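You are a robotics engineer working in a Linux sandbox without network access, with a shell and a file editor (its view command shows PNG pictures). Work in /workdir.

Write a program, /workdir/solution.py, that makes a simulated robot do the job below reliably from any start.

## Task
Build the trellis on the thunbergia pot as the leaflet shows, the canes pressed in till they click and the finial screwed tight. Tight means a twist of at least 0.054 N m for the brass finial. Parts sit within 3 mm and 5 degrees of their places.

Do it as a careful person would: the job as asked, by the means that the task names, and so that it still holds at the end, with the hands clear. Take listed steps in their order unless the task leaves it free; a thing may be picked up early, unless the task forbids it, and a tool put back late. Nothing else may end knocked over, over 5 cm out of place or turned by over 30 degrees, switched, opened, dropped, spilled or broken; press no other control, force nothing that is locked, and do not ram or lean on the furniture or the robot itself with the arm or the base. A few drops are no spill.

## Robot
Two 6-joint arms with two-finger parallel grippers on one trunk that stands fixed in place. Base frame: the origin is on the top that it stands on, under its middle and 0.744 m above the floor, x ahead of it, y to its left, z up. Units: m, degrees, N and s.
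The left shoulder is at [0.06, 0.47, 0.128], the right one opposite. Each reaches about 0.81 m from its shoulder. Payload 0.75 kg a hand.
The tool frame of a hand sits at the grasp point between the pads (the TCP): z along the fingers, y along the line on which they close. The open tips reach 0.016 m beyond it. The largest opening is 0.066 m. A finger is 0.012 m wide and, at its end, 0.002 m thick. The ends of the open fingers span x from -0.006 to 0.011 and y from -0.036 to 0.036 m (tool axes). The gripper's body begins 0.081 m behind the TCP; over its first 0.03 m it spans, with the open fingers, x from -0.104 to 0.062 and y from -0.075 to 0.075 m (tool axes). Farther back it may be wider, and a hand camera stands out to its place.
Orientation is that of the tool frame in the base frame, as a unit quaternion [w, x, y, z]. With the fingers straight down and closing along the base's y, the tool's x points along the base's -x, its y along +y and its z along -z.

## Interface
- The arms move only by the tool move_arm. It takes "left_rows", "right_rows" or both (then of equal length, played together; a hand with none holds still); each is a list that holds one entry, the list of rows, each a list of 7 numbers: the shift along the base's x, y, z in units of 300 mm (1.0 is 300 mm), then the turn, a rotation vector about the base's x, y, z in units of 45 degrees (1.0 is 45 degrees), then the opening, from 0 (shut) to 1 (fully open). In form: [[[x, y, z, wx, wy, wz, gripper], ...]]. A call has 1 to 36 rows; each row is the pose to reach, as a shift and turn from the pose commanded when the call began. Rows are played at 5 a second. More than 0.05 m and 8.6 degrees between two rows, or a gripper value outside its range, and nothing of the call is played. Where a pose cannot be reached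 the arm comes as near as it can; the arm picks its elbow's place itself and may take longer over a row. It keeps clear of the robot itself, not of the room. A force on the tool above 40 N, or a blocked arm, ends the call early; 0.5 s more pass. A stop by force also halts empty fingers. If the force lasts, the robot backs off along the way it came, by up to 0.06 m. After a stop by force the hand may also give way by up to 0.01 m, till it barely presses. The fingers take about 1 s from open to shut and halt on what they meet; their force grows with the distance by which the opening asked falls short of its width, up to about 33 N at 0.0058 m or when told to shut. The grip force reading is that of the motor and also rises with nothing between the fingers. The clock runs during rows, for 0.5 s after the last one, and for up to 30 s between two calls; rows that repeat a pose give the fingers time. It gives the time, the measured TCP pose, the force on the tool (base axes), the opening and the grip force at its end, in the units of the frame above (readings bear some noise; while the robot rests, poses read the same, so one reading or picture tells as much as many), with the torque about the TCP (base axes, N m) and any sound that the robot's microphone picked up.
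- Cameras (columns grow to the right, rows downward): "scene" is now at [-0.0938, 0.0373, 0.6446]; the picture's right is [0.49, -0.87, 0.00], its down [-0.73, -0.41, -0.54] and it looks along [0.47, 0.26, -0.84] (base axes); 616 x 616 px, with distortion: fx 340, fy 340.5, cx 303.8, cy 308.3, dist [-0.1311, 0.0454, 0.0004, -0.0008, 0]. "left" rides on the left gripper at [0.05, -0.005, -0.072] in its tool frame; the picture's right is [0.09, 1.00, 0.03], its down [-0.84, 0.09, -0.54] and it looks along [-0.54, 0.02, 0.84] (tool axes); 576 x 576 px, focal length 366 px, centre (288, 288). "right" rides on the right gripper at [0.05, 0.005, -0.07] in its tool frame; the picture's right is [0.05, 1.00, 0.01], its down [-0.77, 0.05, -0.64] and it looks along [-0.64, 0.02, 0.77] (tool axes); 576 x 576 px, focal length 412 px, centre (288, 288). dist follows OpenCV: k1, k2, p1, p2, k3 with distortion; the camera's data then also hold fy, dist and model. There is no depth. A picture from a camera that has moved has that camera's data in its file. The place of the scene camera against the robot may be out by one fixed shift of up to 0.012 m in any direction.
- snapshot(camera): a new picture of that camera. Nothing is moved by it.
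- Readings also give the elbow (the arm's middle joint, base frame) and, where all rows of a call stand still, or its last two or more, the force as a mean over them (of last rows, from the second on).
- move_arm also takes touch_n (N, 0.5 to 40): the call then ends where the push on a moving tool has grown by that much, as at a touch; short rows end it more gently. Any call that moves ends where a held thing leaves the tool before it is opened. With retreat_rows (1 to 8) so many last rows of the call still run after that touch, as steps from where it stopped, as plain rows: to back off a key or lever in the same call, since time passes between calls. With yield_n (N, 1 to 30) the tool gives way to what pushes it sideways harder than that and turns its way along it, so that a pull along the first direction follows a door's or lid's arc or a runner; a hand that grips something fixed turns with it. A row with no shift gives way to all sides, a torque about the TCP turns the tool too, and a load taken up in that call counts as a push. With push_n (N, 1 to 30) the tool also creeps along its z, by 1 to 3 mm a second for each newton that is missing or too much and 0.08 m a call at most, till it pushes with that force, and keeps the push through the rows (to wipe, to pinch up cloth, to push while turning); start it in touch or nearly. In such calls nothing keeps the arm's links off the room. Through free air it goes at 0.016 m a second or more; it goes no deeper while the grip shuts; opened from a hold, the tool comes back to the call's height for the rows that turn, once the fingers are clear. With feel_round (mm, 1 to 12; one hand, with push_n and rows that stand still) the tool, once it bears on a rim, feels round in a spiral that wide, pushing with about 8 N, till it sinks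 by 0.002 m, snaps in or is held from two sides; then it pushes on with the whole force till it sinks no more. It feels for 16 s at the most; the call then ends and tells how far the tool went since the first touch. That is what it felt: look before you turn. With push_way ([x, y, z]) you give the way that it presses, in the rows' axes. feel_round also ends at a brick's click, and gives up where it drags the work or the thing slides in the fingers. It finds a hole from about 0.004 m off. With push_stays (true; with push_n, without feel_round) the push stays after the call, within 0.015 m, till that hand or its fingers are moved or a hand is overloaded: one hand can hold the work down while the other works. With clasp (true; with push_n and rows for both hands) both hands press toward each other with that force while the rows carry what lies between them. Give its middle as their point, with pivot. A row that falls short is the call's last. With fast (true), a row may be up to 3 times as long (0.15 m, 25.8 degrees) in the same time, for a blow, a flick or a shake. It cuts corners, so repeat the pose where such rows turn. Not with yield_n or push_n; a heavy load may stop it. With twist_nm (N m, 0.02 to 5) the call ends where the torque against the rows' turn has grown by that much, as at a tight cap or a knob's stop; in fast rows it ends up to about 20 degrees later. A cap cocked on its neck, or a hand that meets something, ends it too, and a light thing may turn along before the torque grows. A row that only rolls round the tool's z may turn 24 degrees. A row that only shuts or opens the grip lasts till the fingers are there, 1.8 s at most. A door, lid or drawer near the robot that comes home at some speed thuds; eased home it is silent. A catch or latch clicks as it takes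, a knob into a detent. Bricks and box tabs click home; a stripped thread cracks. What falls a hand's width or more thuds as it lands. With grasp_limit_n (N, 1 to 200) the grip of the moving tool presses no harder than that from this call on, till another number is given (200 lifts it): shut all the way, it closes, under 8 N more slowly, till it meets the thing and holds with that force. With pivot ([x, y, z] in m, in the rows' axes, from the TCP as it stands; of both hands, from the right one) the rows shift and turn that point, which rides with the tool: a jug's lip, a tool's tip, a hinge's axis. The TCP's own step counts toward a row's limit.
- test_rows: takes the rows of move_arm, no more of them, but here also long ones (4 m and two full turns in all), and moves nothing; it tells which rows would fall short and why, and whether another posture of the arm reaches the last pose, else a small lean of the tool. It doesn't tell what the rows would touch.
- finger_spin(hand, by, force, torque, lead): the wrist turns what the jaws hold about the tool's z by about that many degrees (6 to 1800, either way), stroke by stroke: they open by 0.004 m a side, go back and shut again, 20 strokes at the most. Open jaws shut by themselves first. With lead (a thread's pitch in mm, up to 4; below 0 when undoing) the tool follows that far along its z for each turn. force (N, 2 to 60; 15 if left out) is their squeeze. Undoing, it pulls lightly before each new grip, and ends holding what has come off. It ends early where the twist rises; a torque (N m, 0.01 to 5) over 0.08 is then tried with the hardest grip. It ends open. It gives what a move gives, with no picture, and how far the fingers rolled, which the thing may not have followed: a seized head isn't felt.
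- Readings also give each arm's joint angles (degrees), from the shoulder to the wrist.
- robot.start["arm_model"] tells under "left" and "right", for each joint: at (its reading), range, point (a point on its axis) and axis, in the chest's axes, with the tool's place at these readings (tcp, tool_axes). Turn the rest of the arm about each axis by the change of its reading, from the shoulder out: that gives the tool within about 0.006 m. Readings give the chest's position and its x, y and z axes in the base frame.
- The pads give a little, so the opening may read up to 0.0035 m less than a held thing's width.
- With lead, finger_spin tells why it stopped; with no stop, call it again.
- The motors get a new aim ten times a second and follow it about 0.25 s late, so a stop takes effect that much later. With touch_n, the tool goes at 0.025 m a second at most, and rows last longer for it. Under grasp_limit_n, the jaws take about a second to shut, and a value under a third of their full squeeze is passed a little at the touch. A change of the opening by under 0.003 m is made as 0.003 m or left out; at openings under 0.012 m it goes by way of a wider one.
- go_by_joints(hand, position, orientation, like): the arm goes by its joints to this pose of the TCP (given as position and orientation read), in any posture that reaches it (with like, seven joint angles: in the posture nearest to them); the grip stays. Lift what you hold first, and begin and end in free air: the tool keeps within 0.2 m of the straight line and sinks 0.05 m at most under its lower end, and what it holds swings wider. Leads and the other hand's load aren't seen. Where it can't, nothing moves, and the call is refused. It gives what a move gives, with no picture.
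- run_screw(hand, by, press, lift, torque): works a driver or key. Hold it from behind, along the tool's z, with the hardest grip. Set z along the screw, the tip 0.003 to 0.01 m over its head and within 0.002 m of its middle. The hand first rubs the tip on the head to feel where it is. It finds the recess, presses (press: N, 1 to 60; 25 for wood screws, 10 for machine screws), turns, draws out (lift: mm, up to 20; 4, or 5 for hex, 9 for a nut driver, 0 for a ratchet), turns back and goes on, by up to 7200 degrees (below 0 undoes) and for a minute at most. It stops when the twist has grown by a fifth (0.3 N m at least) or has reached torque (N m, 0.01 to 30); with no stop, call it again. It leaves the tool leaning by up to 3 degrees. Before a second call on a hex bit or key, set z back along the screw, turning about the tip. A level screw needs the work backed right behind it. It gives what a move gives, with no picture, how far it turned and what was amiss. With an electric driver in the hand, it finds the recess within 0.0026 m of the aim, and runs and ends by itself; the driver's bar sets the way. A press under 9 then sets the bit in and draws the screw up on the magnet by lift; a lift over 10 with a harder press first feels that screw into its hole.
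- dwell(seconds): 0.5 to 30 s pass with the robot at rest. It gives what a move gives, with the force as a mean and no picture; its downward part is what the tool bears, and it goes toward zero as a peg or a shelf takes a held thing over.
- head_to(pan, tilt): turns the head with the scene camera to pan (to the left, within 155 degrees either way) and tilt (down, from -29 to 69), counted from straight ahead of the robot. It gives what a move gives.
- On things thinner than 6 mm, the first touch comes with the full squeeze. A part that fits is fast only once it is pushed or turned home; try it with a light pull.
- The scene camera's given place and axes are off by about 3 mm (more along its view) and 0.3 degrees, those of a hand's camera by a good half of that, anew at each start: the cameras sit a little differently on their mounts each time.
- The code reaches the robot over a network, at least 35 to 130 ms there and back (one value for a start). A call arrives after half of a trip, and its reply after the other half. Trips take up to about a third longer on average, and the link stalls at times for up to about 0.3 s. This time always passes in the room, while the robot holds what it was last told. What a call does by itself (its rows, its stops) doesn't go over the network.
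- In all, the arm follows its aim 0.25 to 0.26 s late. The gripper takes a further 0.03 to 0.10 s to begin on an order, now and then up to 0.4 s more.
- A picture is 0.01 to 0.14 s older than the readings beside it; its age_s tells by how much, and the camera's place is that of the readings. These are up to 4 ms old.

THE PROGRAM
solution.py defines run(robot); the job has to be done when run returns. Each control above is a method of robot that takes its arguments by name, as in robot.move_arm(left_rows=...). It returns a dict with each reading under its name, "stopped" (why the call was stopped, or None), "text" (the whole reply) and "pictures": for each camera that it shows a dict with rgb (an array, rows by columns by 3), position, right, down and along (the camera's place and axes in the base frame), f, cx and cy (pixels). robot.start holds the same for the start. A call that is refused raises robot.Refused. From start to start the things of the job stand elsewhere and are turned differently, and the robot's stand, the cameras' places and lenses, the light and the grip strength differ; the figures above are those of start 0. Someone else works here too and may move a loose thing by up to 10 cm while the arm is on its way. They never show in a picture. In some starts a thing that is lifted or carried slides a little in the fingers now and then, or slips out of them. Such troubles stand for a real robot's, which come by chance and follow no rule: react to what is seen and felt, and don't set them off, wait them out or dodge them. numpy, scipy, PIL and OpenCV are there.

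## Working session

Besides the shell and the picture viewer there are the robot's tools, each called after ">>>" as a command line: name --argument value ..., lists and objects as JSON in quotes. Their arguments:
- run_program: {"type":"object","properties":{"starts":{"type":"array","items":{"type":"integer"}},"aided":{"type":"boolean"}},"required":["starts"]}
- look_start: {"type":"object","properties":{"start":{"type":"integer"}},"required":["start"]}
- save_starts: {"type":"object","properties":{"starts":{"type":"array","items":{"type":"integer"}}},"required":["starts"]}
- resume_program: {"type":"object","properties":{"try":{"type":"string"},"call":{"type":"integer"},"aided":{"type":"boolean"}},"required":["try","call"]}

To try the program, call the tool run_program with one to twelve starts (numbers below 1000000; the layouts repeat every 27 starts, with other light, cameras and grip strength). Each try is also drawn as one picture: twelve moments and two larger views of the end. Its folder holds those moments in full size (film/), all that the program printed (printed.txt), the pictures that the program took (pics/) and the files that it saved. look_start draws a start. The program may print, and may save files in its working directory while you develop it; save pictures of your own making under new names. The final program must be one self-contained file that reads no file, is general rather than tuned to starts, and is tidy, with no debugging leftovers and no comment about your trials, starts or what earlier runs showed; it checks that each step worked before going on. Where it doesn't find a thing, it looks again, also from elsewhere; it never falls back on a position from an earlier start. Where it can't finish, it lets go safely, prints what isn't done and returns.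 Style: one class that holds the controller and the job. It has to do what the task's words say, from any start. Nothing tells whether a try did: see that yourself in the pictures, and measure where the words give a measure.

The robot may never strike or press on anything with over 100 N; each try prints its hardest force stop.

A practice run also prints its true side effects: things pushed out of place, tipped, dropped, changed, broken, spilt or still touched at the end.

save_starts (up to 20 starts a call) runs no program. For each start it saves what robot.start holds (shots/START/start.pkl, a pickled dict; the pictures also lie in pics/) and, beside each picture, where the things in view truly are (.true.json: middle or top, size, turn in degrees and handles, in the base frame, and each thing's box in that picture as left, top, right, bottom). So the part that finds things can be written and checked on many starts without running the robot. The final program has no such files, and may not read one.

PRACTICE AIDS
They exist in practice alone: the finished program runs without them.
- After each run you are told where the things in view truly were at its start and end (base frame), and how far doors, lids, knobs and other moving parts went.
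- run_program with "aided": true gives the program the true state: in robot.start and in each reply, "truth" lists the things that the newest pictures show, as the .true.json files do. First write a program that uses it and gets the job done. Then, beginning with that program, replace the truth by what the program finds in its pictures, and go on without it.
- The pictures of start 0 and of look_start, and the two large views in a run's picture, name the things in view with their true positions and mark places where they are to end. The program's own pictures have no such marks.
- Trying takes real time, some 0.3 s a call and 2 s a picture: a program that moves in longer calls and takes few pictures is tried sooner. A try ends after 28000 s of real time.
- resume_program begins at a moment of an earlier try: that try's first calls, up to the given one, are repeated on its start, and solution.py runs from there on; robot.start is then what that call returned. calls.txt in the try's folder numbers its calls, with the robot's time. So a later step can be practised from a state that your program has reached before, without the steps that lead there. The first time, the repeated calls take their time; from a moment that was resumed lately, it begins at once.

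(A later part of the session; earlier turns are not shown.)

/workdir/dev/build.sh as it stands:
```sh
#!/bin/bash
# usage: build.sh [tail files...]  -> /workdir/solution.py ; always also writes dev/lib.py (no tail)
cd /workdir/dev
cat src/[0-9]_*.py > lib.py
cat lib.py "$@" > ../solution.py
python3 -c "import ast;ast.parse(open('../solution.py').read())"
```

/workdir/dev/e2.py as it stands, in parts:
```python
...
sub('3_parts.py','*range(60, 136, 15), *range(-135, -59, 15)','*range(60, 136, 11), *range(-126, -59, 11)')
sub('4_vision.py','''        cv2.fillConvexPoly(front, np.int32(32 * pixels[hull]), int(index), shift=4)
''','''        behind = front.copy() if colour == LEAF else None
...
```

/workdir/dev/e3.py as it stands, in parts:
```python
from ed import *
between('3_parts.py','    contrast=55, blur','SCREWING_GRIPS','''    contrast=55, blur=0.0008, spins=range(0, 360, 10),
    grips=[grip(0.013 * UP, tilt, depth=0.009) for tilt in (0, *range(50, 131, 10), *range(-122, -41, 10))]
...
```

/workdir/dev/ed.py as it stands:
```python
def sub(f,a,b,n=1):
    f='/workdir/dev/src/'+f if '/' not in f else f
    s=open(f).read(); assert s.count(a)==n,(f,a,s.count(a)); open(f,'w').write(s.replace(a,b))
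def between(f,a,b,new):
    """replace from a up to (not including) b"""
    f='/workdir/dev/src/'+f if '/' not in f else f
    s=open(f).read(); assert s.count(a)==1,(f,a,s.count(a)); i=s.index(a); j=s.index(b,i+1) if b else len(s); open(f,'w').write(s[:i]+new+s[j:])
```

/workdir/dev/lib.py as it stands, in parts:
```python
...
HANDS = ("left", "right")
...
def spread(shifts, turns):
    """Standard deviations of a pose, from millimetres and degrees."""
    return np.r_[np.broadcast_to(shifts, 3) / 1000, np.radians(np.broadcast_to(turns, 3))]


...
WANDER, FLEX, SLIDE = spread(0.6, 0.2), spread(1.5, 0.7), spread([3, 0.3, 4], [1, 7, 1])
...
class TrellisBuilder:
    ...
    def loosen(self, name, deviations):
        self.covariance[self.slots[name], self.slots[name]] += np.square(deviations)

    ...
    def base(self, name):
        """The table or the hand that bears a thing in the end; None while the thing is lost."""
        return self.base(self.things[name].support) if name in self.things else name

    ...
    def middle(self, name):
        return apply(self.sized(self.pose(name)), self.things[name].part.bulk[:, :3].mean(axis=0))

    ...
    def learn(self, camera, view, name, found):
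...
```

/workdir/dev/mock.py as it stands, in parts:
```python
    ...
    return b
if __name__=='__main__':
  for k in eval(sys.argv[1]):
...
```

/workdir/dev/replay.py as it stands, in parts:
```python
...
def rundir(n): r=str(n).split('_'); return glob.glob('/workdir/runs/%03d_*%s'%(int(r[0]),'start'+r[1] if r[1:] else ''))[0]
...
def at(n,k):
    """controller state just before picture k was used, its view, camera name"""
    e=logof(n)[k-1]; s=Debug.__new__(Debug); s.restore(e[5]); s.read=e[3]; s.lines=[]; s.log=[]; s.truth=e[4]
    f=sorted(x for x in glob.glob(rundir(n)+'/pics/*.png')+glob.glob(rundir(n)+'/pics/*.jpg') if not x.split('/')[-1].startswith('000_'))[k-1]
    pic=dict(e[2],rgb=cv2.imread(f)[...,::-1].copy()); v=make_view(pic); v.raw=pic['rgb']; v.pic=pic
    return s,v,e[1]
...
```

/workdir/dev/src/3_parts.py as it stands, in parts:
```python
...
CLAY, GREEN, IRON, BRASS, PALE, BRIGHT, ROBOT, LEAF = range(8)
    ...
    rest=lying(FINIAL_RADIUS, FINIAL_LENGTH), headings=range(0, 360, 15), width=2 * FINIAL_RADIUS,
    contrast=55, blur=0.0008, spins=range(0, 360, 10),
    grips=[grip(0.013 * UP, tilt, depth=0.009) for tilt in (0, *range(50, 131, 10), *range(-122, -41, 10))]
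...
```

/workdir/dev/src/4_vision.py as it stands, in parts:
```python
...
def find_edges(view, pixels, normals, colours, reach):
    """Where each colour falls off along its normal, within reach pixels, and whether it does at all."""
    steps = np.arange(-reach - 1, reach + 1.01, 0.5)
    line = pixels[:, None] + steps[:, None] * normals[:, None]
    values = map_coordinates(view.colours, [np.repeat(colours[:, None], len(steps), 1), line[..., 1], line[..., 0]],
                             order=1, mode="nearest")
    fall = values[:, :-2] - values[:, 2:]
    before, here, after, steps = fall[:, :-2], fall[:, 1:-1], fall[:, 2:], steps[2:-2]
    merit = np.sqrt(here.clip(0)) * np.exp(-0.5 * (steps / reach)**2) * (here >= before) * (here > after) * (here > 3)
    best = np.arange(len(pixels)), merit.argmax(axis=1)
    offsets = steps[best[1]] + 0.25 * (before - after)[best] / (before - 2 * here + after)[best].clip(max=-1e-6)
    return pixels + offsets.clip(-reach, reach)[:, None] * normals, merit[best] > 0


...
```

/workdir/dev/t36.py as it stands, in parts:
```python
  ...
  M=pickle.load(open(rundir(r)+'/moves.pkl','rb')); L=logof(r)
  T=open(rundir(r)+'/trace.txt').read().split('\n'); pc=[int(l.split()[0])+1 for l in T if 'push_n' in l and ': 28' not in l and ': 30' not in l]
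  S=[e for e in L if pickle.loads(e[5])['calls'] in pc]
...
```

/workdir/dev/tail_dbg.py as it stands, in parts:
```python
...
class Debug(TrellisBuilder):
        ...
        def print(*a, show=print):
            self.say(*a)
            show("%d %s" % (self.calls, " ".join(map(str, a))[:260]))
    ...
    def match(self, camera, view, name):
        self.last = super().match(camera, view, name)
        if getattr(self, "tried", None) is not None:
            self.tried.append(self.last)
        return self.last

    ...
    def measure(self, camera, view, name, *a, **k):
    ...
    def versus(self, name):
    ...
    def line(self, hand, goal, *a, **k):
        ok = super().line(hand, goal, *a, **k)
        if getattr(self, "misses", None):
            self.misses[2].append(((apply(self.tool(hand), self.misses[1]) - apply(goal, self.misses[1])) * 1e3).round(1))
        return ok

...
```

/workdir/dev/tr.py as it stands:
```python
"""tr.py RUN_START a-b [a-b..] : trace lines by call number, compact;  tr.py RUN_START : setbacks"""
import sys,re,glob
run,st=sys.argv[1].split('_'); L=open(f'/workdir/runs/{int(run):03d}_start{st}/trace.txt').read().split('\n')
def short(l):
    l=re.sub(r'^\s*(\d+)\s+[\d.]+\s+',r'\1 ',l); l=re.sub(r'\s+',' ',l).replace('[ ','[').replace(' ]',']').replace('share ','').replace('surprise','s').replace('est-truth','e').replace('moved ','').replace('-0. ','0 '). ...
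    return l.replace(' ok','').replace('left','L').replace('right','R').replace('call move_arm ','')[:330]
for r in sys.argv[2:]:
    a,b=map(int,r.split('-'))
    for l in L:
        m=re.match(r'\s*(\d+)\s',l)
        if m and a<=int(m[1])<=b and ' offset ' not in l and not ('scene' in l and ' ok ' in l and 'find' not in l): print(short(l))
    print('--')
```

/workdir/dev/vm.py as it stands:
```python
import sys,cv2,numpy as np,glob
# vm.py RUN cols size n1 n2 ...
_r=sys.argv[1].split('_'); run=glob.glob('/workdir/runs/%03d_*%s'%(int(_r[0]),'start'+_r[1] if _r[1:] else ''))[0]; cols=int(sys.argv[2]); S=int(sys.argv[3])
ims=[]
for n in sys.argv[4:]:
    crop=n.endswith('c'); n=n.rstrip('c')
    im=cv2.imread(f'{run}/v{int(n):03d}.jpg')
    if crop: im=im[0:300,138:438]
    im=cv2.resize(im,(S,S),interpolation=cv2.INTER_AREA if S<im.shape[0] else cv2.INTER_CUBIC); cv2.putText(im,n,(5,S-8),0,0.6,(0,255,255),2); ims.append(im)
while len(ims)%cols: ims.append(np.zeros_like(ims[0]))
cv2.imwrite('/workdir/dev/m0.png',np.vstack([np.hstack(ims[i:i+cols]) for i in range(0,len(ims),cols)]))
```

```bash
cd /workdir/dev && python3 vm.py 25_24 4 400 2 69 56 78 79 80 81 82; python3 tr.py 25_24 285-294 | cut -c1-150;  python3 tr.py 25_24 357-371 | cut -c1-150 | grep -v block
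```

```text
285 v066 L cane 4 0.98 n 94 s 0.2 [0.4 0.4 0.1 0.1 -0.2 0.9] | e [3.2 -5.3 -0.3] lean 0.6/0
286 settle [1.3 0 -1.6]
288 v067 L cane 4 0.90 n 112 s 0.8 [0.2 0.1 0.1 0.1 -0.1 0.2] | e [3.3 -5.3 -0.3] lean 0.7/0
289 settle [-0.1 0.1 -0.9]
290 opening 0.0 -> 9.6 33.2
292 v068 L cane 4 0.87 n 74 s 0.8 [0.2 -0.6 -0.2 -0.5 -0.3 0.2] | e [3.3 -5.3 -0.4] lean 0.8/0
292 travel L [416 125 255] tilt 1 q [45 34 35 -5 113 -144]
--
357 opening 26.9 -> 26.9 0.1
361 travel L [311 108 254] tilt 6 q [58 15 66 -9 98 69]
363 v085 L cane 7 FAIL 0.17 n 16 s 10.0 [0 0 0 0 0 0] | e [0.6 -5.5 76.5] lean 5.7/0
363 Setback with the fourth cane in the hoop: the cane 7 doesn't show where it was
363 RECOVER
364 opening 31.7 -> 31.7 0.2
367 travel L [306 106 262] tilt 8 q [60 15 65 -11 100 -109]
370 v087 L cane 7 FAIL 0.12 n 10 s 2.0 [0 0 0 0 0 -0] | e [-22.2 80.4 -0.1] lean 7.7/0
370 Setback with the fourth cane in the hoop: the cane 7 doesn't show where it was
370 RECOVER
371 opening 31.7 -> 31.7 0.2
--
```

View /workdir/dev/m0.png

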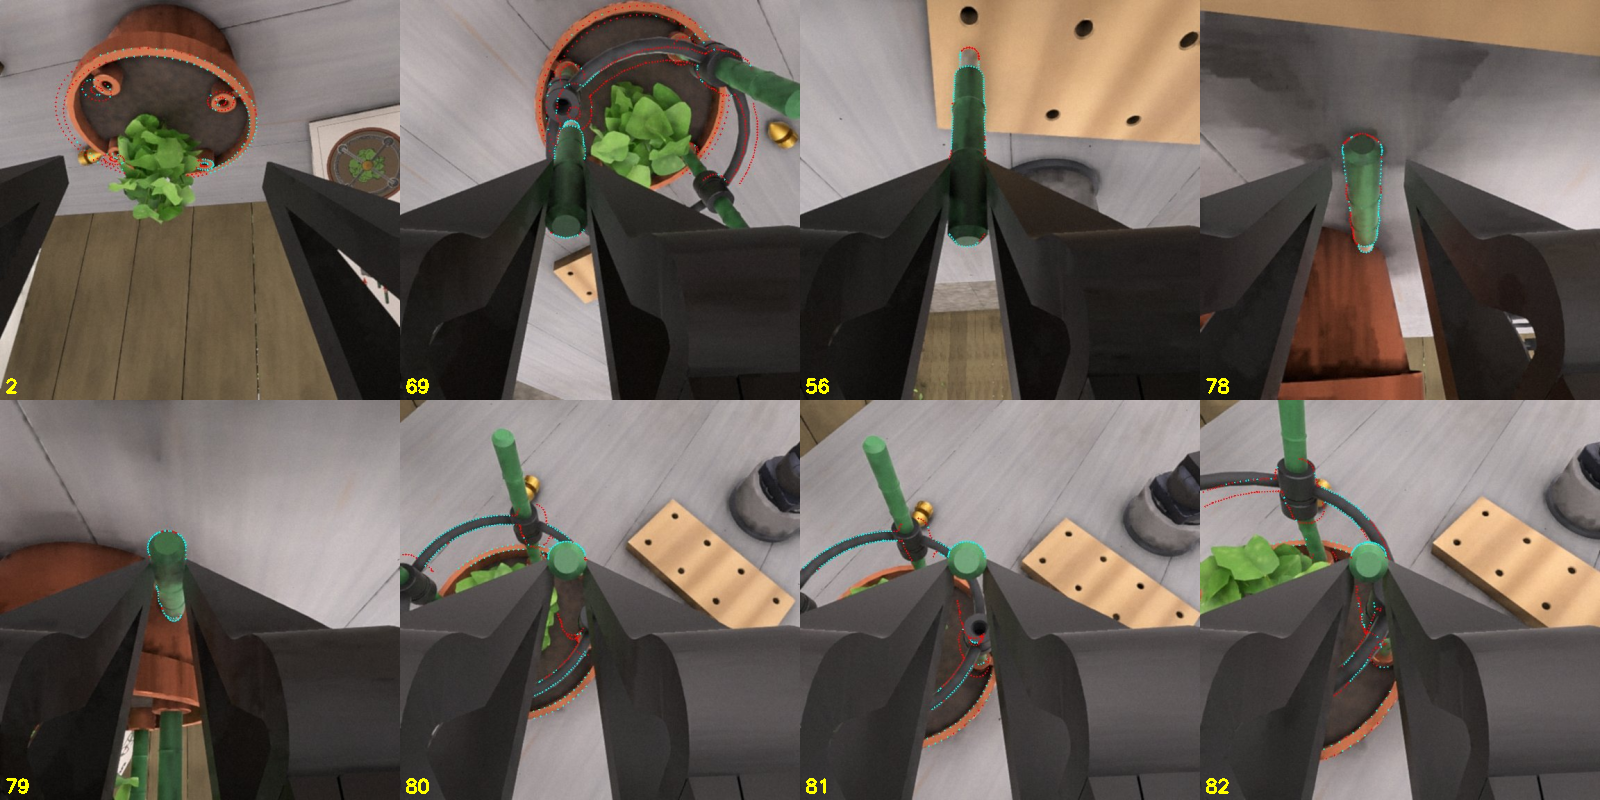

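```bash
cd /workdir/dev && cat > t37.py <<'EOF'
"""finial fits on logged pictures: share and error to truth (relative to the pot's/crown's offset)"""
from replay import *
import re
def cases(runs):
    for r in runs:
        ks=sorted({int(m[1]) for m in re.finditer(r'v(\d+) (left|right) finial',open(rundir(r)+'/trace.txt').read())})
        for k in ks:
            if r=='25_5' and k>102 or r=='25_12' and k>112: continue
            yield r,k
def true_axis(t): return t['tilt']
if __name__=='__main__':
  for r,k in cases(sys.argv[1:]):
    b,v,c=at(r,k)
    if not b.base('finial'): continue
    b.loosen('finial',SLIDE if b.base('finial') in HANDS else spread([2,2,2],[2,2,2]))
    if b.base('crown') and np.linalg.norm(b.middle('crown')-b.middle('finial'))<.1: b.measure(c,v,'crown'); ref='crown'
    else: ref='pot'
    f=b.match(c,v,'finial')
    if f.count: b.learn(c,v,'finial',f)
    print(r,k,b.things['finial'].support[:2],'%.2f'%f.share,re.sub(r'\s+',' ',b.versus('finial')[12:]),re.sub(r'\s+',' ',b.versus(ref)[12:].split('lean')[0]))
EOF
python3 t37.py 24 25_12 25_5 25_20 > o1.txt; python3 - <<'EOF'
from ed import *
sub('4_vision.py','''    fall = values[:, :-2] - values[:, 2:]
''','''    fall = values[:, :-2] - values[:, 2:]
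    if not view.distortion.any() and BRASS in colours:
        # From close by, the rim of polished brass mirrors its surroundings, so any change of colour counts.
        rgb = cv2.remap(view.rgb, line.astype(np.float32), None, cv2.INTER_LINEAR)
        fall = (fall.clip(0) + np.linalg.norm(rgb[:, :-2] - rgb[:, 2:], axis=2)) / 2
''')
sub('3_parts.py','blur=0.0008','blur=0.0005')
EOF
./build.sh tail_dbg.py;  python3 t37.py 24 25_12 25_5 25_20 > o2.txt; paste <(cut -d' ' -f1-4 o1.txt) <(cut -d' ' -f4- o2.txt) | column -c 200
```

```text
bash: column: command not found
```

```bash
cd /workdir/dev && paste -d' ' <(cut -d' ' -f1-4 o1.txt) <(cut -d' ' -f4- o2.txt) | sed 's/lean //' | awk 'NR<=7||NR>9&&NR<17||NR>24'
```

```text
24 85 ta 0.98 0.99 [ 1.9 -1.6 0.5] 91.9/90 [ 4.2 -1.4 -0.5] 
24 86 ta 0.97 0.97 [ 1.5 -1.8 1. ] 90.9/90 [ 4.2 -1.4 -0.4] 
24 87 le 0.90 0.97 [ 2.7 -2.1 1.3] 91.4/91 [ 4.1 -1.4 -0.2] 
24 88 le 0.97 0.97 [ 3.2 -2.3 -0. ] 91.9/90 [ 4.1 -1.4 -0.2] 
24 90 ta 0.87 0.97 [ 2.8 0.3 -1.2] 89.9/90 [ 4.1 -1.4 -0.2] 
24 97 ta 1.00 0.93 [ 3.1 -2.4 -2.7] 88.7/90 [ 3.1 -1.6 -0.1] 
24 98 ta 0.93 0.92 [ 3.7 -2. -0.8] 89.5/90 [ 3. -1.5 -0.1] 
24 101 le 1.00 0.94 [ 4.2 -1.4 0.2] 0.9/4 [ 3.9 -0.7 -0.3] 
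24 102 le 1.00 0.98 [ 3.7 -2.2 0.3] 4.7/0 [ 4. -2.7 -0.3] 
24 103 cr 1.00 0.99 [ 3.4 -1.5 0.4] 2.9/0 [ 4.5 -2.5 -0.6] 
24 104 cr 0.80 0.93 [ 5.1 -3. 2.9] 1.7/0 [ 4.4 -2. -0.9] 
24 105 cr 0.92 0.97 [ 5. -3.3 1.9] 1.8/0 [ 4.4 -2. -0.7] 
24 106 cr 0.93 0.98 [3.5 0.1 1.2] 1.5/0 [ 3.5 -1.1 -0.6] 
24 107 cr 0.95 0.98 [4.1 0.7 1.7] 1.7/0 [ 4.1 -0.7 -0.6] 
25_12 97 ta 0.81 0.99 [-2.6 0.8 1. ] 87.0/90 [-0.5 0.6 1.2] 
25_12 98 ri 0.74 0.99 [-4. 0.9 1.2] 85.8/90 [-0.4 0.6 1.1] 
25_12 99 ri 0.46 1.00 [-0.9 1.1 4.3] 1.1/5 [-0.9 1.9 0.1] 
25_12 101 ri 0.33 0.48 [-1.6 -5.2 1.1] 3.5/4 [-0.8 2.2 0.2] 
25_12 103 ri 0.59 0.88 [-2. 1.6 4.5] 2.6/2 [-1.2 2.1 0.1] 
25_12 104 ri 0.43 1.00 [-1.6 0.8 4.8] 1.3/2 [-1.1 2.1 0. ] 
25_12 106 ri 0.67 1.00 [-1.4 1.3 5. ] 2.2/3 [-0.9 2.2 0.1] 
25_12 107 ri 0.58 0.92 [-2.7 1.1 7.3] 5.6/3 [-0.9 2.2 0. ] 
25_12 108 ri 0.90 0.99 [-0.9 2.7 2.6] 0.7/2 [ 1.1 2.2 -2. ] 
25_12 109 cr 0.89 0.99 [-1. 0.9 5.4] 1.3/0 [-0.1 2.1 -0. ] 
25_12 110 cr 0.95 0.97 [-1.2 0.5 3.6] 1.9/0 [-0.3 2. -0.1] 
25_12 111 cr 0.99 0.94 [-1.2 0.3 2.2] 3.0/0 [-0.3 2. -0.1] 
25_12 112 cr 0.99 0.97 [-2.7 0.6 2.1] 3.5/0 [-1.1 2.1 -0. ] 
25_5 97 ta 0.90 0.99 [4.9 3. 5. ] 88.9/90 [6.6 2. 3.8] 
25_5 98 ta 0.75 0.85 [6.2 3.2 5. ] 88.1/90 [6.7 2.1 3.8] 
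25_5 99 ri 0.84 0.88 [2. 3.6 7.7] 82.5/90 [6.8 2.1 3.8] 
25_5 100 ri 0.76 0.97 [6.3 1.9 9.7] 6.1/11 [6. 3.4 4. ] 
25_5 101 ri 0.76 0.97 [6.3 0.7 9.8] 4.5/10 [5.9 3.6 4.1] 
25_5 102 ri 0.73 0.99 [8. 1.9 9.5] 2.6/1 [7.8 3.6 3.1] 
25_20 86 ta 0.99 0.98 [-2.5 -1. -3. ] 92.4/90 [-2.7 -3.9 -2.2] 
25_20 89 ta 0.98 0.98 [-2.5 -1.6 -3.2] 92.2/90 [-2.7 -3.4 -2.2] 
25_20 92 ta 0.91 0.87 [-3.4 -3.6 -5.5] 93.0/90 [-2.7 -3.4 -2.2] 
25_20 93 ta 0.88 0.97 [-3.2 -2.6 -3.6] 90.7/90 [-2.6 -3.4 -2.2] 
25_20 94 le 0.92 0.97 [-3.9 -2.9 -2.1] 92.2/90 [-2.7 -3.4 -2.1] 
25_20 95 le 0.94 1.00 [-0.6 -4.8 2.7] 91.3/89 [-2.7 -3.4 -2. ] 
25_20 97 ta 0.82 1.00 [-0.7 -4.7 0.4] 89.5/90 [-2.7 -3.4 -2. ] 
25_20 98 ta 0.63 0.99 [-0.9 -5.2 -0.1] 89.3/90 [-2.6 -3.6 -1.9] 
25_20 99 le 0.49 0.84 [ 0.6 6.3 -2.7] 90.1/90 [-2.7 -3.5 -1.9] 
25_20 101 le 0.55 0.89 [ 0.3 -4.4 -6.5] 4.8/3 [-3.1 -4.9 -1.9] 
25_20 103 le 0.15 0.75 [-3.1 -5.1 -1.9] 11.7/1 [-4.1 -5.4 -2. ] 
25_20 104 le 0.63 0.81 [-2. -7.1 -5.4] 3.9/10 [-4.1 -5.4 -2. ] 
25_20 105 le 0.54 0.84 [-0.8 -7. -3.7] 4.4/10 [-3.1 -5.4 -2. ] 
25_20 107 le 0.56 0.81 [-1.8 -5.2 -5.1] 4.3/10 [-3. -5.3 -2. ] 
25_20 108 le 0.59 0.87 [-1.7 -5.4 -5.5] 0.9/9 [-3. -5.3 -2. ] 
25_20 109 le 0.47 0.71 [-0. -6. -7.2] 1.3/8 [-2.1 -6.3 -2. ] 
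25_20 110 cr 0.82 0.98 [-4.2 -4.4 2.3] 1.3/0 [-3.3 -5.3 -2.1] 
25_20 111 cr 1.00 0.99 [-4.6 -3.5 1.3] 1.8/0 [-3.4 -5. -2.3] 
25_20 112 cr 0.98 1.00 [-4.5 -3.9 -0.4] 2.9/0 [-3.4 -5. -2.1] 
25_20 113 cr 0.99 0.99 [-2.7 -3.6 1.6] 2.4/0 [-3.1 -5.3 -2.2] 
25_20 114 cr 0.83 0.99 [-3. -4.6 0.6] 1.3/1 [-2.6 -4.1 -3.1] 
25_20 115 cr 0.97 1.00 [-4.5 -2.6 1.2] 3.0/0 [-4.1 -4.4 -2.3] 
25_20 116 cr 0.95 1.00 [-3.5 -3.3 1.2] 2.8/0 [-3. -5.1 -2.3] 
25_20 117 cr 0.98 1.00 [-3.2 -3.3 1.1] 2.2/0 [-3.3 -4.9 -2.3] 
25_20 118 cr 0.55 0.93 [-4.6 -2.6 -5.2] 5.4/0 [-3.6 -4.4 -2.4] 
25_20 119 cr 0.14 0.50 [16.7 4.7 -2.9] 0.3/7 [ 8.2 4.8 -7.4] 
25_20 121 cr 0.98 0.99 [-4.3 -3.9 0.2] 2.2/0 [-2.3 -4.6 -3. ] 
25_20 122 cr 0.98 1.00 [-4.3 -4.2 -0.6] 3.0/0 [-2.6 -4.7 -2.7] 
25_20 123 cr 0.99 0.97 [-4.5 -3.5 -1.4] 2.9/2 [-3.8 -4.9 -3.1] 
25_20 124 cr 0.97 1.00 [-4.1 -4. -0.4] 2.7/0 [-2.8 -5. -2.4] 
25_20 125 cr 0.98 1.00 [-4.3 -3.4 -0.3] 2.9/0 [-2.9 -4.7 -2.5] 
25_20 126 cr 1.00 0.94 [-3.7 -5.2 -1.4] 1.8/0 [-3.1 -5. -2.3] 
```

```bash
cd /workdir/dev && wc -l src/* && cat build.sh
```

```text
   78 src/1_head.py
  108 src/2_arm.py
  171 src/3_parts.py
  209 src/4_vision.py
  225 src/5_estimate.py
  233 src/6_control.py
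  110 src/7_survey.py
  257 src/8_job.py
 1391 total
#!/bin/bash
# usage: build.sh [tail files...]  -> /workdir/solution.py ; always also writes dev/lib.py (no tail)
cd /workdir/dev
cat src/[0-9]_*.py > lib.py
cat lib.py "$@" > ../solution.py
python3 -c "import ast;ast.parse(open('../solution.py').read())"
```

```bash
cd /workdir/dev && cat src/1_* src/2_* src/3_*
```

```text
"""Builds the pot trellis: four canes, the hoop, four more canes, the crown, the finial.

The scene camera finds the parts roughly. The hand cameras then fit the parts' outlines, which
gives their exact places and also calibrates the arms. Lengths are in metres and angles in degrees,
but for joints and rotation vectors (radians). Poses are 4 x 4 matrices in the base frame.
"""
from contextlib import suppress
from functools import partial
from types import SimpleNamespace

import cv2
import numpy as np
from scipy.ndimage import map_coordinates
from scipy.optimize import linear_sum_assignment
from scipy.spatial.distance import cdist
from scipy.spatial.transform import Rotation

HANDS = ("left", "right")
UP = np.array([0.0, 0.0, 1.0])


def require(condition, setback):
    if not condition:
        raise RuntimeError(setback)


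# ---------------------------------------------------------------- poses

def shift(*xyz):
    pose = np.eye(4)
    pose[:3, 3] = np.hstack(xyz)
    return pose


def turn(axis, degrees):
    pose = np.eye(4)
    pose[:3, :3] = Rotation.from_euler(axis, degrees, degrees=True).as_matrix()
    return pose


def from_vector(vector):
    """The pose of a shift and a rotation vector."""
    pose = shift(vector[:3])
    pose[:3, :3] = cv2.Rodrigues(np.array(vector[3:6], float))[0]
    return pose


def to_vector(pose):
    return np.r_[pose[:3, 3], Rotation.from_matrix(pose[:3, :3]).as_rotvec()]


def inverse(pose):
    return np.linalg.inv(pose)


def apply(pose, points):
    return np.asarray(points) @ pose[:3, :3].T + pose[:3, 3]


def heading(vector):
    return np.degrees(np.arctan2(vector[1], vector[0]))


def lean(pose):
    """The angle between a pose's z and the vertical."""
    return np.degrees(np.arccos(np.clip(pose[2, 2], -1, 1)))


def jacobian(function, size):
    value = function(np.zeros(size))
    return value, np.stack([(function(1e-6 * e) - value) / 1e-6 for e in np.eye(size)], axis=-1)


def from_above(tilt):
    """A tool that points down, its fingers tilted toward x and its camera on the other side."""
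    return turn("y", 180 - tilt)


# ---------------------------------------------------------------- the arms

SIDE = {"left": -1, "right": 1}
SHOULDER = {"left": np.array([0.06, 0.47, 0.128]), "right": np.array([0.06, -0.47, 0.128])}
UPPER_ARM, FOREARM, HAND_LENGTH = np.array([0.06, 0.0, 0.3]), 0.3, 0.2
JOINT_LOW = np.radians([-170, -98, 24, -115, 14, -166])
JOINT_HIGH = np.radians([170, 67, 173, 115, 123, 166])
FULL_OPENING, FINGER_REACH, PAD_MIDDLE = 0.066, 0.016, 0.0025
CAMERA_IN_TOOL, SIGHT_LINE = np.array([0.05, 0.0, -0.072]), np.array([-0.37, 0.0, 0.93])
LIMB_RADII = [0.04] * 3 + [0.05] * 3 + [0.042] * 5
MAST = [[0, 0, 0.058, -1, 0.053], [0, 0, 0.038, -1, 0.085]] + [[0.04 - 0.37 * z, 0, 0.018, z - 0.02, z + 0.02]
                                                               for z in np.arange(0.1, 0.6, 0.04)]
ARM_BASES = [[x, y, radius, -1, top] for y in (0.47, -0.47)
             for x, radius, top in ((0.06, 0.118, 0.082), (0.06, 0.06, 0.177), (-0.06, 0.06, 0.102))]


def rotations(axis, angles):
    matrices, a, b = np.zeros((len(angles), 3, 3)), (axis + 1) % 3, (axis + 2) % 3
    matrices[:, axis, axis] = 1
    matrices[:, a, a] = matrices[:, b, b] = np.cos(angles)
    matrices[:, b, a], matrices[:, a, b] = np.sin(angles), -np.sin(angles)
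    return matrices


def forward(hand, joints):
    """Tool poses, and points along upper arm and forearm, for rows of six joint angles."""
    q, side = np.atleast_2d(joints), SIDE[hand]
    upper = rotations(2, side * q[:, 0]) @ rotations(1, q[:, 1])
    lower = upper @ rotations(1, q[:, 2])
    limbs = ([SHOULDER[hand] + length * upper[:, :, 2] for length in np.linspace(0.15, UPPER_ARM[2], 4)]
             + [SHOULDER[hand] + upper @ UPPER_ARM + length * lower[:, :, 2] for length in np.linspace(0, FOREARM, 7)])
    axes = lower @ rotations(2, side * q[:, 3]) @ rotations(1, q[:, 4]) @ rotations(2, side * q[:, 5])
    tools = np.tile(np.eye(4), (len(q), 1, 1))
    tools[:, :3, :3], tools[:, :3, 3] = axes, limbs[-1] + HAND_LENGTH * axes[:, :, 2]
    return tools, np.stack(limbs, axis=1)


def backward(hand, tools):
    """Rows of joint angles for tool poses; out of reach, the elbow lies beyond its limit."""
    tools, side = np.reshape(tools, (-1, 4, 4)), SIDE[hand]
    wrist = tools[:, :3, 3] - HAND_LENGTH * tools[:, :3, 2] - SHOULDER[hand]
    span, upper = np.linalg.norm(wrist, axis=1), np.linalg.norm(UPPER_ARM)
    crook = np.arctan2(UPPER_ARM[0], UPPER_ARM[2])
    bend = np.arccos(np.clip((span**2 - upper**2 - FOREARM**2) / (2 * upper * FOREARM), -1, 1))
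    swing = np.arctan2(wrist[:, 1], wrist[:, 0])
    pitch = (np.arctan2(np.hypot(wrist[:, 0], wrist[:, 1]), wrist[:, 2])
             - np.arctan2(FOREARM * np.sin(bend), upper + FOREARM * np.cos(bend)))
    rest = np.swapaxes(rotations(2, swing) @ rotations(1, pitch + bend), 1, 2) @ tools[:, :3, :3]
    return np.stack([side * swing, pitch - crook, bend + crook, side * np.arctan2(rest[:, 1, 2], rest[:, 0, 2]),
                     np.arccos(np.clip(rest[:, 2, 2], -1, 1)),
                     side * np.arctan2(rest[:, 2, 1], -rest[:, 2, 0])], axis=1)


def margins(joints):
    """The degrees that each row of joint angles has left to the nearest limit."""
    return np.degrees(np.minimum(joints - JOINT_LOW, JOINT_HIGH - joints).min(axis=-1))


def joint_errors(joints, errors):
    """True less read joint angles, given six offsets and three sags under gravity."""
    q = np.atleast_2d(joints)
    hand = HAND_LENGTH / 2 * (np.sin(q[:, 1] + q[:, 2]) * np.cos(q[:, 4])
                              + np.cos(q[:, 1] + q[:, 2]) * np.cos(q[:, 3]) * np.sin(q[:, 4]))
    forearm = hand + FOREARM * np.sin(q[:, 1] + q[:, 2])
    arm = forearm + UPPER_ARM[2] * np.sin(q[:, 1]) + UPPER_ARM[0] * np.cos(q[:, 1])
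    change = np.tile(errors[:6], (len(q), 1))
    change[:, [1, 2, 4]] += errors[6:9] * np.c_[arm, forearm, hand]
    return change


def between(hand, start, end, step=0.03, angle=7.0):
    """Rows of joint angles from just after start to end, in steps that the tool can take."""
    tools = forward(hand, np.linspace(start, end, 9))[0]
    shifts = np.linalg.norm(np.diff(tools[:, :3, 3], axis=0), axis=1)
    turns = Rotation.from_matrix(tools[1:, :3, :3] @ np.swapaxes(tools[:-1, :3, :3], 1, 2)).magnitude()
    count = int(8 * max(shifts.max() / step, np.degrees(turns.max()) / angle)) + 1
    return np.linspace(start, end, count + 1)[1:]


def finger_hulls(opening):
    """The corners of both fingers in the tool frame."""
    sections = ((FINGER_REACH + 0.001, (-0.0065, 0.0075), (0, 0.003)), (-0.045, (-0.009, 0.028), (0.003, 0.04)))
    return [np.array([[x, side * (opening / 2 + y), z] for z, xs, ys in sections for x in xs for y in ys])
            for side in (-1, 1)]


def hand_balls(opening):
    """Balls (x, y, z, radius) in the tool frame that cover fingers, rail, camera, housing and wrist."""
    fingers = [[x, side * (opening / 2 + y), z, radius] for side in (-1, 1) for x, y, z, radius in
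               ((0.001, 0.001, 0.011, 0.005), (0.002, 0.003, -0.002, 0.009), (0.003, 0.007, -0.02, 0.014),
                (-0.006, 0.013, -0.04, 0.013), (0.013, 0.013, -0.04, 0.013),
                (-0.012, 0.02, -0.062, 0.015), (0.019, 0.02, -0.062, 0.015))]
    rail = [[x, y, -0.094, 0.019] for x in (-0.014, 0.014) for y in np.linspace(-0.062, 0.062, 6)]
    return np.array(fingers + rail + [[*CAMERA_IN_TOOL, 0.015], [-0.085, 0, -0.118, 0.034], [-0.05, 0, -0.135, 0.028],
                                      [0, 0, -0.14, 0.042]])


def gaps(points, posts):
    """For each point, its least gap to upright posts (x, y, radius, bottom, top)."""
    least = []
    for chunk in np.array_split(points.reshape(-1, 3), 1 + points.size // 3000):
        beside = cdist(chunk[:, :2], posts[:, :2]) - posts[:, 2]
        above = np.maximum(chunk[:, 2:] - posts[:, 4], posts[:, 3] - chunk[:, 2:])
        outside = np.sqrt(np.maximum(beside, 0)**2 + np.maximum(above, 0)**2)
        least.append((outside + np.minimum(np.maximum(beside, above), 0)).min(axis=1))
    return np.concatenate(least).reshape(points.shape[:-1])


# ---------------------------------------------------------------- the parts
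# Each part's frame lies in the middle of its foot, z up, with sockets on its x and y axes.
# The whole kit comes a few percent larger or smaller; that scale is measured at run time.

CLAY, GREEN, IRON, BRASS, PALE, BRIGHT, ROBOT, LEAF = range(8)
SOCKET_CIRCLE, SOCKET_TOP, RIM_RADIUS, RIM_TOP, SOIL_TOP = 0.0676, 0.087, 0.0882, 0.0855, 0.075
PLANT_RADIUS, PLANT_TOP = 0.047, 0.186
CANE_LENGTH, CANE_RADIUS, SPIGOT = 0.087, 0.0059, 0.0145
BLOCK_SIZE = np.array([0.1, 0.22, 0.021])
HOOP_HEIGHT, BOSS_RADIUS, CUP_DEPTH = 0.0313, 0.0106, 0.0124
HUB_RADIUS, HUB_TOP, STUD_TOP = 0.0117, 0.0543, 0.0645
FINIAL_RADIUS, FINIAL_LENGTH, THREAD, PITCH, TIGHT = 0.012, 0.0395, 0.0058, 0.001, 0.054
STOREY = CANE_LENGTH - SPIGOT - CUP_DEPTH
QUARTERS = np.array([[1.0, 0.0], [0.0, 1.0], [-1.0, 0.0], [0.0, -1.0]])
SOCKETS = SOCKET_CIRCLE * QUARTERS
BLOCK_HOLES = np.array([[x, y, 0.006] for x in (-0.03, 0.03) for y in (-0.09, -0.03, 0.03, 0.09)])


def around(count):
    angles = 2 * np.pi * np.arange(count) / count
    return np.stack([np.cos(angles), np.sin(angles), np.zeros(count)], axis=1)


def cone(a, b, radius_a, radius_b, colour):
    """A convex solid between two circles, as (corners, colour)."""
    a, b = np.array(a, float), np.array(b, float)
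    across = np.linalg.svd([b - a])[2][1:]
    spokes = 1.005 * around(24)[:, :2] @ across
    return np.vstack([a + radius_a * spokes, b + radius_b * spokes]), colour


def lathe(profile, colour, at=(0, 0)):
    return [cone((*at, z0), (*at, z1), r0, r1, colour) for (z0, r0), (z1, r1) in zip(profile, profile[1:])]


def wire(points, radius):
    return [cone(a, b, radius, radius, IRON) for a, b in zip(points, points[1:])]


def ring(height):
    points = SOCKET_CIRCLE * 1.002 * around(32) + height * UP
    return wire(np.vstack([points, points[:1]]), 0.0035)


def placed(solids, pose):
    return [(apply(pose, corners), colour) for corners, colour in solids]


def rim(at, height, radius, colour, count):
    """Rows (point, tangent, outward, colour) along a level edge; below 0 the radius is a hole's."""
    spokes = around(count)
    return np.c_[np.r_[at, height] + abs(radius) * spokes, np.cross(UP, spokes), np.sign(radius) * spokes,
                 np.full(count, colour)]


def balls(points, radius):
    return [(*point, radius) for point in points]


def marks_around(bulk, rest):
    """Pairs of points, one in a part that rests so and one in the air level beside it."""
    centres, radii = apply(rest, bulk[:, :3]), bulk[:, 3]
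    inside = np.repeat(centres, 8, axis=0)
    outside = inside + ((radii + 0.007)[:, None, None] * around(8)).reshape(-1, 3)
    free = (np.linalg.norm(outside[:, None, :2] - centres[:, :2], axis=2) > radii + 0.005).all(axis=1)
    return np.stack([inside, outside], axis=1)[free]


def marks_along(corners, gap):
    """Pairs of points, just inside and just outside a rectangle's edges."""
    marks = []
    for a, b, c in zip(corners, np.roll(corners, -1, axis=0), np.roll(corners, -2, axis=0)):
        inward = gap * (c - b) / np.linalg.norm(c - b)
        marks += [(point + inward, point - inward) for point in np.linspace(a, b, 10)[1:-1]]
    return np.array(marks)


def grip(hold, tilt, facing=0, depth=0.0, cost=0.0):
    """A way to hold a part: the point between the pads, and the tool's pose from there."""
    return SimpleNamespace(hold=np.array(hold), tilt=tilt, cost=cost + abs(tilt) / 20,
                           tool=turn("z", facing) @ from_above(tilt) @ shift(-PAD_MIDDLE, 0, -depth))


def lying(radius, length):
    """The pose of a round part that lies along x, its middle over the origin."""
    return shift(-length / 2, 0, radius) @ turn("y", 90)


def model(colour, solids, bulk, rims=(), rest=np.eye(4), marks=None, **more):
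    """A part: its looks (solids, rims), balls that fill its bulk, how it rests and the marks it is found by."""
    bulk = np.array(bulk)
    return SimpleNamespace(colour=colour, solids=solids, bulk=bulk, rims=np.vstack([np.zeros((0, 10)), *rims]),
                           rest=rest, marks=marks_around(bulk, rest) if marks is None else marks,
                           **{"sizes": (1,), "contrast": 25, "sure": 0.65, "blur": 0.0004, **more})


POT = model(
    CLAY, [], [(0, 0, top - radius, radius) for radius, top in
               ((RIM_RADIUS, SOCKET_TOP), (PLANT_RADIUS, 0.15), (0.027, PLANT_TOP))],
    [rim((0, 0), RIM_TOP, RIM_RADIUS, CLAY, 100), rim((0, 0), RIM_TOP, -0.0822, BRIGHT, 100)]
    + [rim(at, SOCKET_TOP, radius, BRIGHT, count) for at in SOCKETS for radius, count in ((0.0105, 24), (-0.00415, 14))],
    marks=np.array([(0.0855 * way, 0.074 * way) for way in around(32) if abs(way).max() < 0.95]
                   + [(at + 0.0075 * way, at + 0.02 * way) for at in SOCKET_CIRCLE * around(4) for way in around(8)
                      if way @ at < 0.01]) + RIM_TOP * UP,
    sizes=(0.96, 1, 1.04), headings=range(0, 90, 6))
POT_BODY = lathe([(0, 0.066), (RIM_TOP, RIM_RADIUS)], CLAY)
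PLANT = lathe([(0.09, 0.03), (0.125, PLANT_RADIUS), (PLANT_TOP - 0.008, 0.036)], LEAF)
CANE = model(
    GREEN, lathe([(0.0151, CANE_RADIUS), (CANE_LENGTH - 0.0038, CANE_RADIUS), (CANE_LENGTH, 0.003)], GREEN)
    + [solid for z in (0.033, 0.058) for solid in lathe([(z - 0.0012, 0.0065), (z + 0.0012, 0.0065)], GREEN)],
    balls(np.outer(np.linspace(CANE_RADIUS, CANE_LENGTH - CANE_RADIUS, 6), UP), CANE_RADIUS),
    rest=lying(0.0065, CANE_LENGTH), headings=range(0, 360, 10), width=2 * CANE_RADIUS, spins=range(0, 360, 15),
    grips=[grip(0.07 * UP, tilt, depth=0.002) for tilt in (0, 10, 20, 30, 40)]
    + [grip(0.066 * UP, side * tilt, depth=0.0125, cost=2) for side in (1, -1) for tilt in (45, 60, 75, 90)])
BARE_CANE = model(GREEN, CANE.solids + lathe([(0, 0.0025), (0.0008, 0.0041), (0.0151, 0.0041)], PALE), CANE.bulk)
HOOP = model(
    IRON, ring(0.0197) + [solid for at in SOCKETS for solid in
                          lathe([(0, BOSS_RADIUS), (HOOP_HEIGHT, BOSS_RADIUS)], IRON, at)
                          + lathe([(0.0116, 0.0113), (0.0136, 0.0113)], IRON, at)],
    balls([(*at, z) for at in SOCKETS for z in (BOSS_RADIUS, HOOP_HEIGHT - BOSS_RADIUS)], BOSS_RADIUS)
    + balls(SOCKET_CIRCLE * around(24) + 0.0197 * UP, 0.0045),
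    [rim(at, HOOP_HEIGHT - 0.0012, -0.0038, BRIGHT, 14) for at in SOCKETS],
    headings=range(0, 90, 9), width=2 * BOSS_RADIUS, spins=range(0, 360, 90),
    grips=[grip((SOCKET_CIRCLE, 0, 0.024), tilt, facing) for tilt in (0, 15, 30) for facing in (90, -90)])
CROWN_ARM = ((SOCKET_CIRCLE, 0.022), (0.0611, 0.0355), (0.045, 0.043), (0.025, 0.0461), (0.008, 0.046))
CROWN = model(
    IRON, ring(0.0143) + lathe([(0.0381, HUB_RADIUS), (HUB_TOP, HUB_RADIUS)], IRON)
    + [solid for way in QUARTERS for solid in wire([(*(radius * way), z) for radius, z in CROWN_ARM], 0.0027)
       + lathe([(0, BOSS_RADIUS), (0.0198, BOSS_RADIUS), (0.0243, 0.0059)], IRON, SOCKET_CIRCLE * way)],
    balls([(*at, BOSS_RADIUS) for at in SOCKETS], BOSS_RADIUS) + balls(SOCKET_CIRCLE * around(24) + 0.0143 * UP, 0.0045)
    + balls([(*(radius * way), z) for way in QUARTERS for radius, z in CROWN_ARM[1:4]], 0.004)
    + [(0, 0, HUB_TOP - HUB_RADIUS, HUB_RADIUS), (0, 0, STUD_TOP - 0.003, 0.003)],
    headings=range(0, 90, 9), sure=0.8, width=2 * HUB_RADIUS, spins=range(0, 360, 90),
    grips=[grip(0.047 * UP, tilt, 45, 0.007) for tilt in (0, 10, 20, 30)])
FINIAL = model(
    BRASS, lathe([(0, FINIAL_RADIUS), (0.0112, FINIAL_RADIUS)], BRASS)
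    + lathe([(0.0112, 0.006), (0.0145, 0.0079), (0.0204, 0.0115), (0.0278, 0.0097), (FINIAL_LENGTH, 0.0018)], BRASS),
    balls(np.outer([0.011, 0.024], UP), 0.011) + [(0, 0, FINIAL_LENGTH - 0.005, 0.005)],
    rest=lying(FINIAL_RADIUS, FINIAL_LENGTH), headings=range(0, 360, 15), width=2 * FINIAL_RADIUS,
    contrast=55, blur=0.0005, spins=range(0, 360, 10),
    grips=[grip(0.013 * UP, tilt, depth=0.009) for tilt in (0, *range(50, 131, 10), *range(-122, -41, 10))]
    + [grip(0.005 * UP, tilt, depth=0.0105, cost=2) for tilt in (75, 90, 105, 115, -105, -115)])
SCREWING_GRIPS = [grip(0.012 * UP, tilt, depth=0.008, cost=tilt / 4) for tilt in range(0, 26, 2)]
BLOCK_FACE = np.array([[-0.5, -0.5, 1], [0.5, -0.5, 1], [0.5, 0.5, 1], [-0.5, 0.5, 1]]) * BLOCK_SIZE
BLOCK = model(
    BRASS, [(np.vstack([BLOCK_FACE, BLOCK_FACE * [1, 1, 0]]), BRASS)],
    balls([(x, y, BLOCK_SIZE[2] - 0.029) for x in (-0.025, 0.025) for y in np.linspace(-0.086, 0.086, 6)], 0.029),
    marks=marks_along(BLOCK_FACE, 0.008), headings=range(0, 180, 4))
CARD = np.array([[0, -0.215, 0], [0, 0.215, 0], [0.155, 0.215, 0.27], [0.155, -0.215, 0.27]])
LEAFLET = model(
    BRIGHT, [(CARD, BRIGHT)],
    balls([(0.03 + 0.57 * z, y, z) for z in (0, 0.06, 0.13, 0.2, 0.26) for y in np.linspace(-0.2, 0.2, 9)], 0.035),
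    marks=marks_along(CARD, 0.011), sizes=(0.92, 0.97, 1.02, 1.07), headings=range(-70, 70, 4), sure=0.78)
KIT = {"pot": POT, "block": BLOCK, "leaflet": LEAFLET, "crown": CROWN, "hoop": HOOP, "finial": FINIAL}
CANES = [f"cane {number}" for number in range(8)]


def seat_for(title, part, support, place, depth, short, force):
    """Where a part ends on its support. It meets it at depth above there, and a push of force takes it short of there."""
    return SimpleNamespace(title=title, part=part, support=support, place=np.array(place), depth=depth, short=short,
                           force=force, guides=["pot", "hoop"] if support == "hoop" else [support])


CANE_SEATS = [seat_for(f"the {count} cane in the {support}", CANE, support, (*at, top - SPIGOT), SPIGOT, 0.004, 10)
              for support, top in (("pot", SOCKET_TOP), ("hoop", HOOP_HEIGHT))
              for count, at in zip(("first", "second", "third", "fourth"), SOCKETS)]
HOOP_SEAT = seat_for("the hoop on the canes", HOOP, "pot", (SOCKET_TOP + STOREY) * UP, CUP_DEPTH, 0.001, 12)
CROWN_SEAT = seat_for("the crown on the canes", CROWN, "hoop", (HOOP_HEIGHT + STOREY) * UP, CUP_DEPTH, 0.001, 12)
FINIAL_SEAT = seat_for("the finial on the crown", FINIAL, "crown", HUB_TOP * UP, STUD_TOP - HUB_TOP, 0.005, 4)
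```

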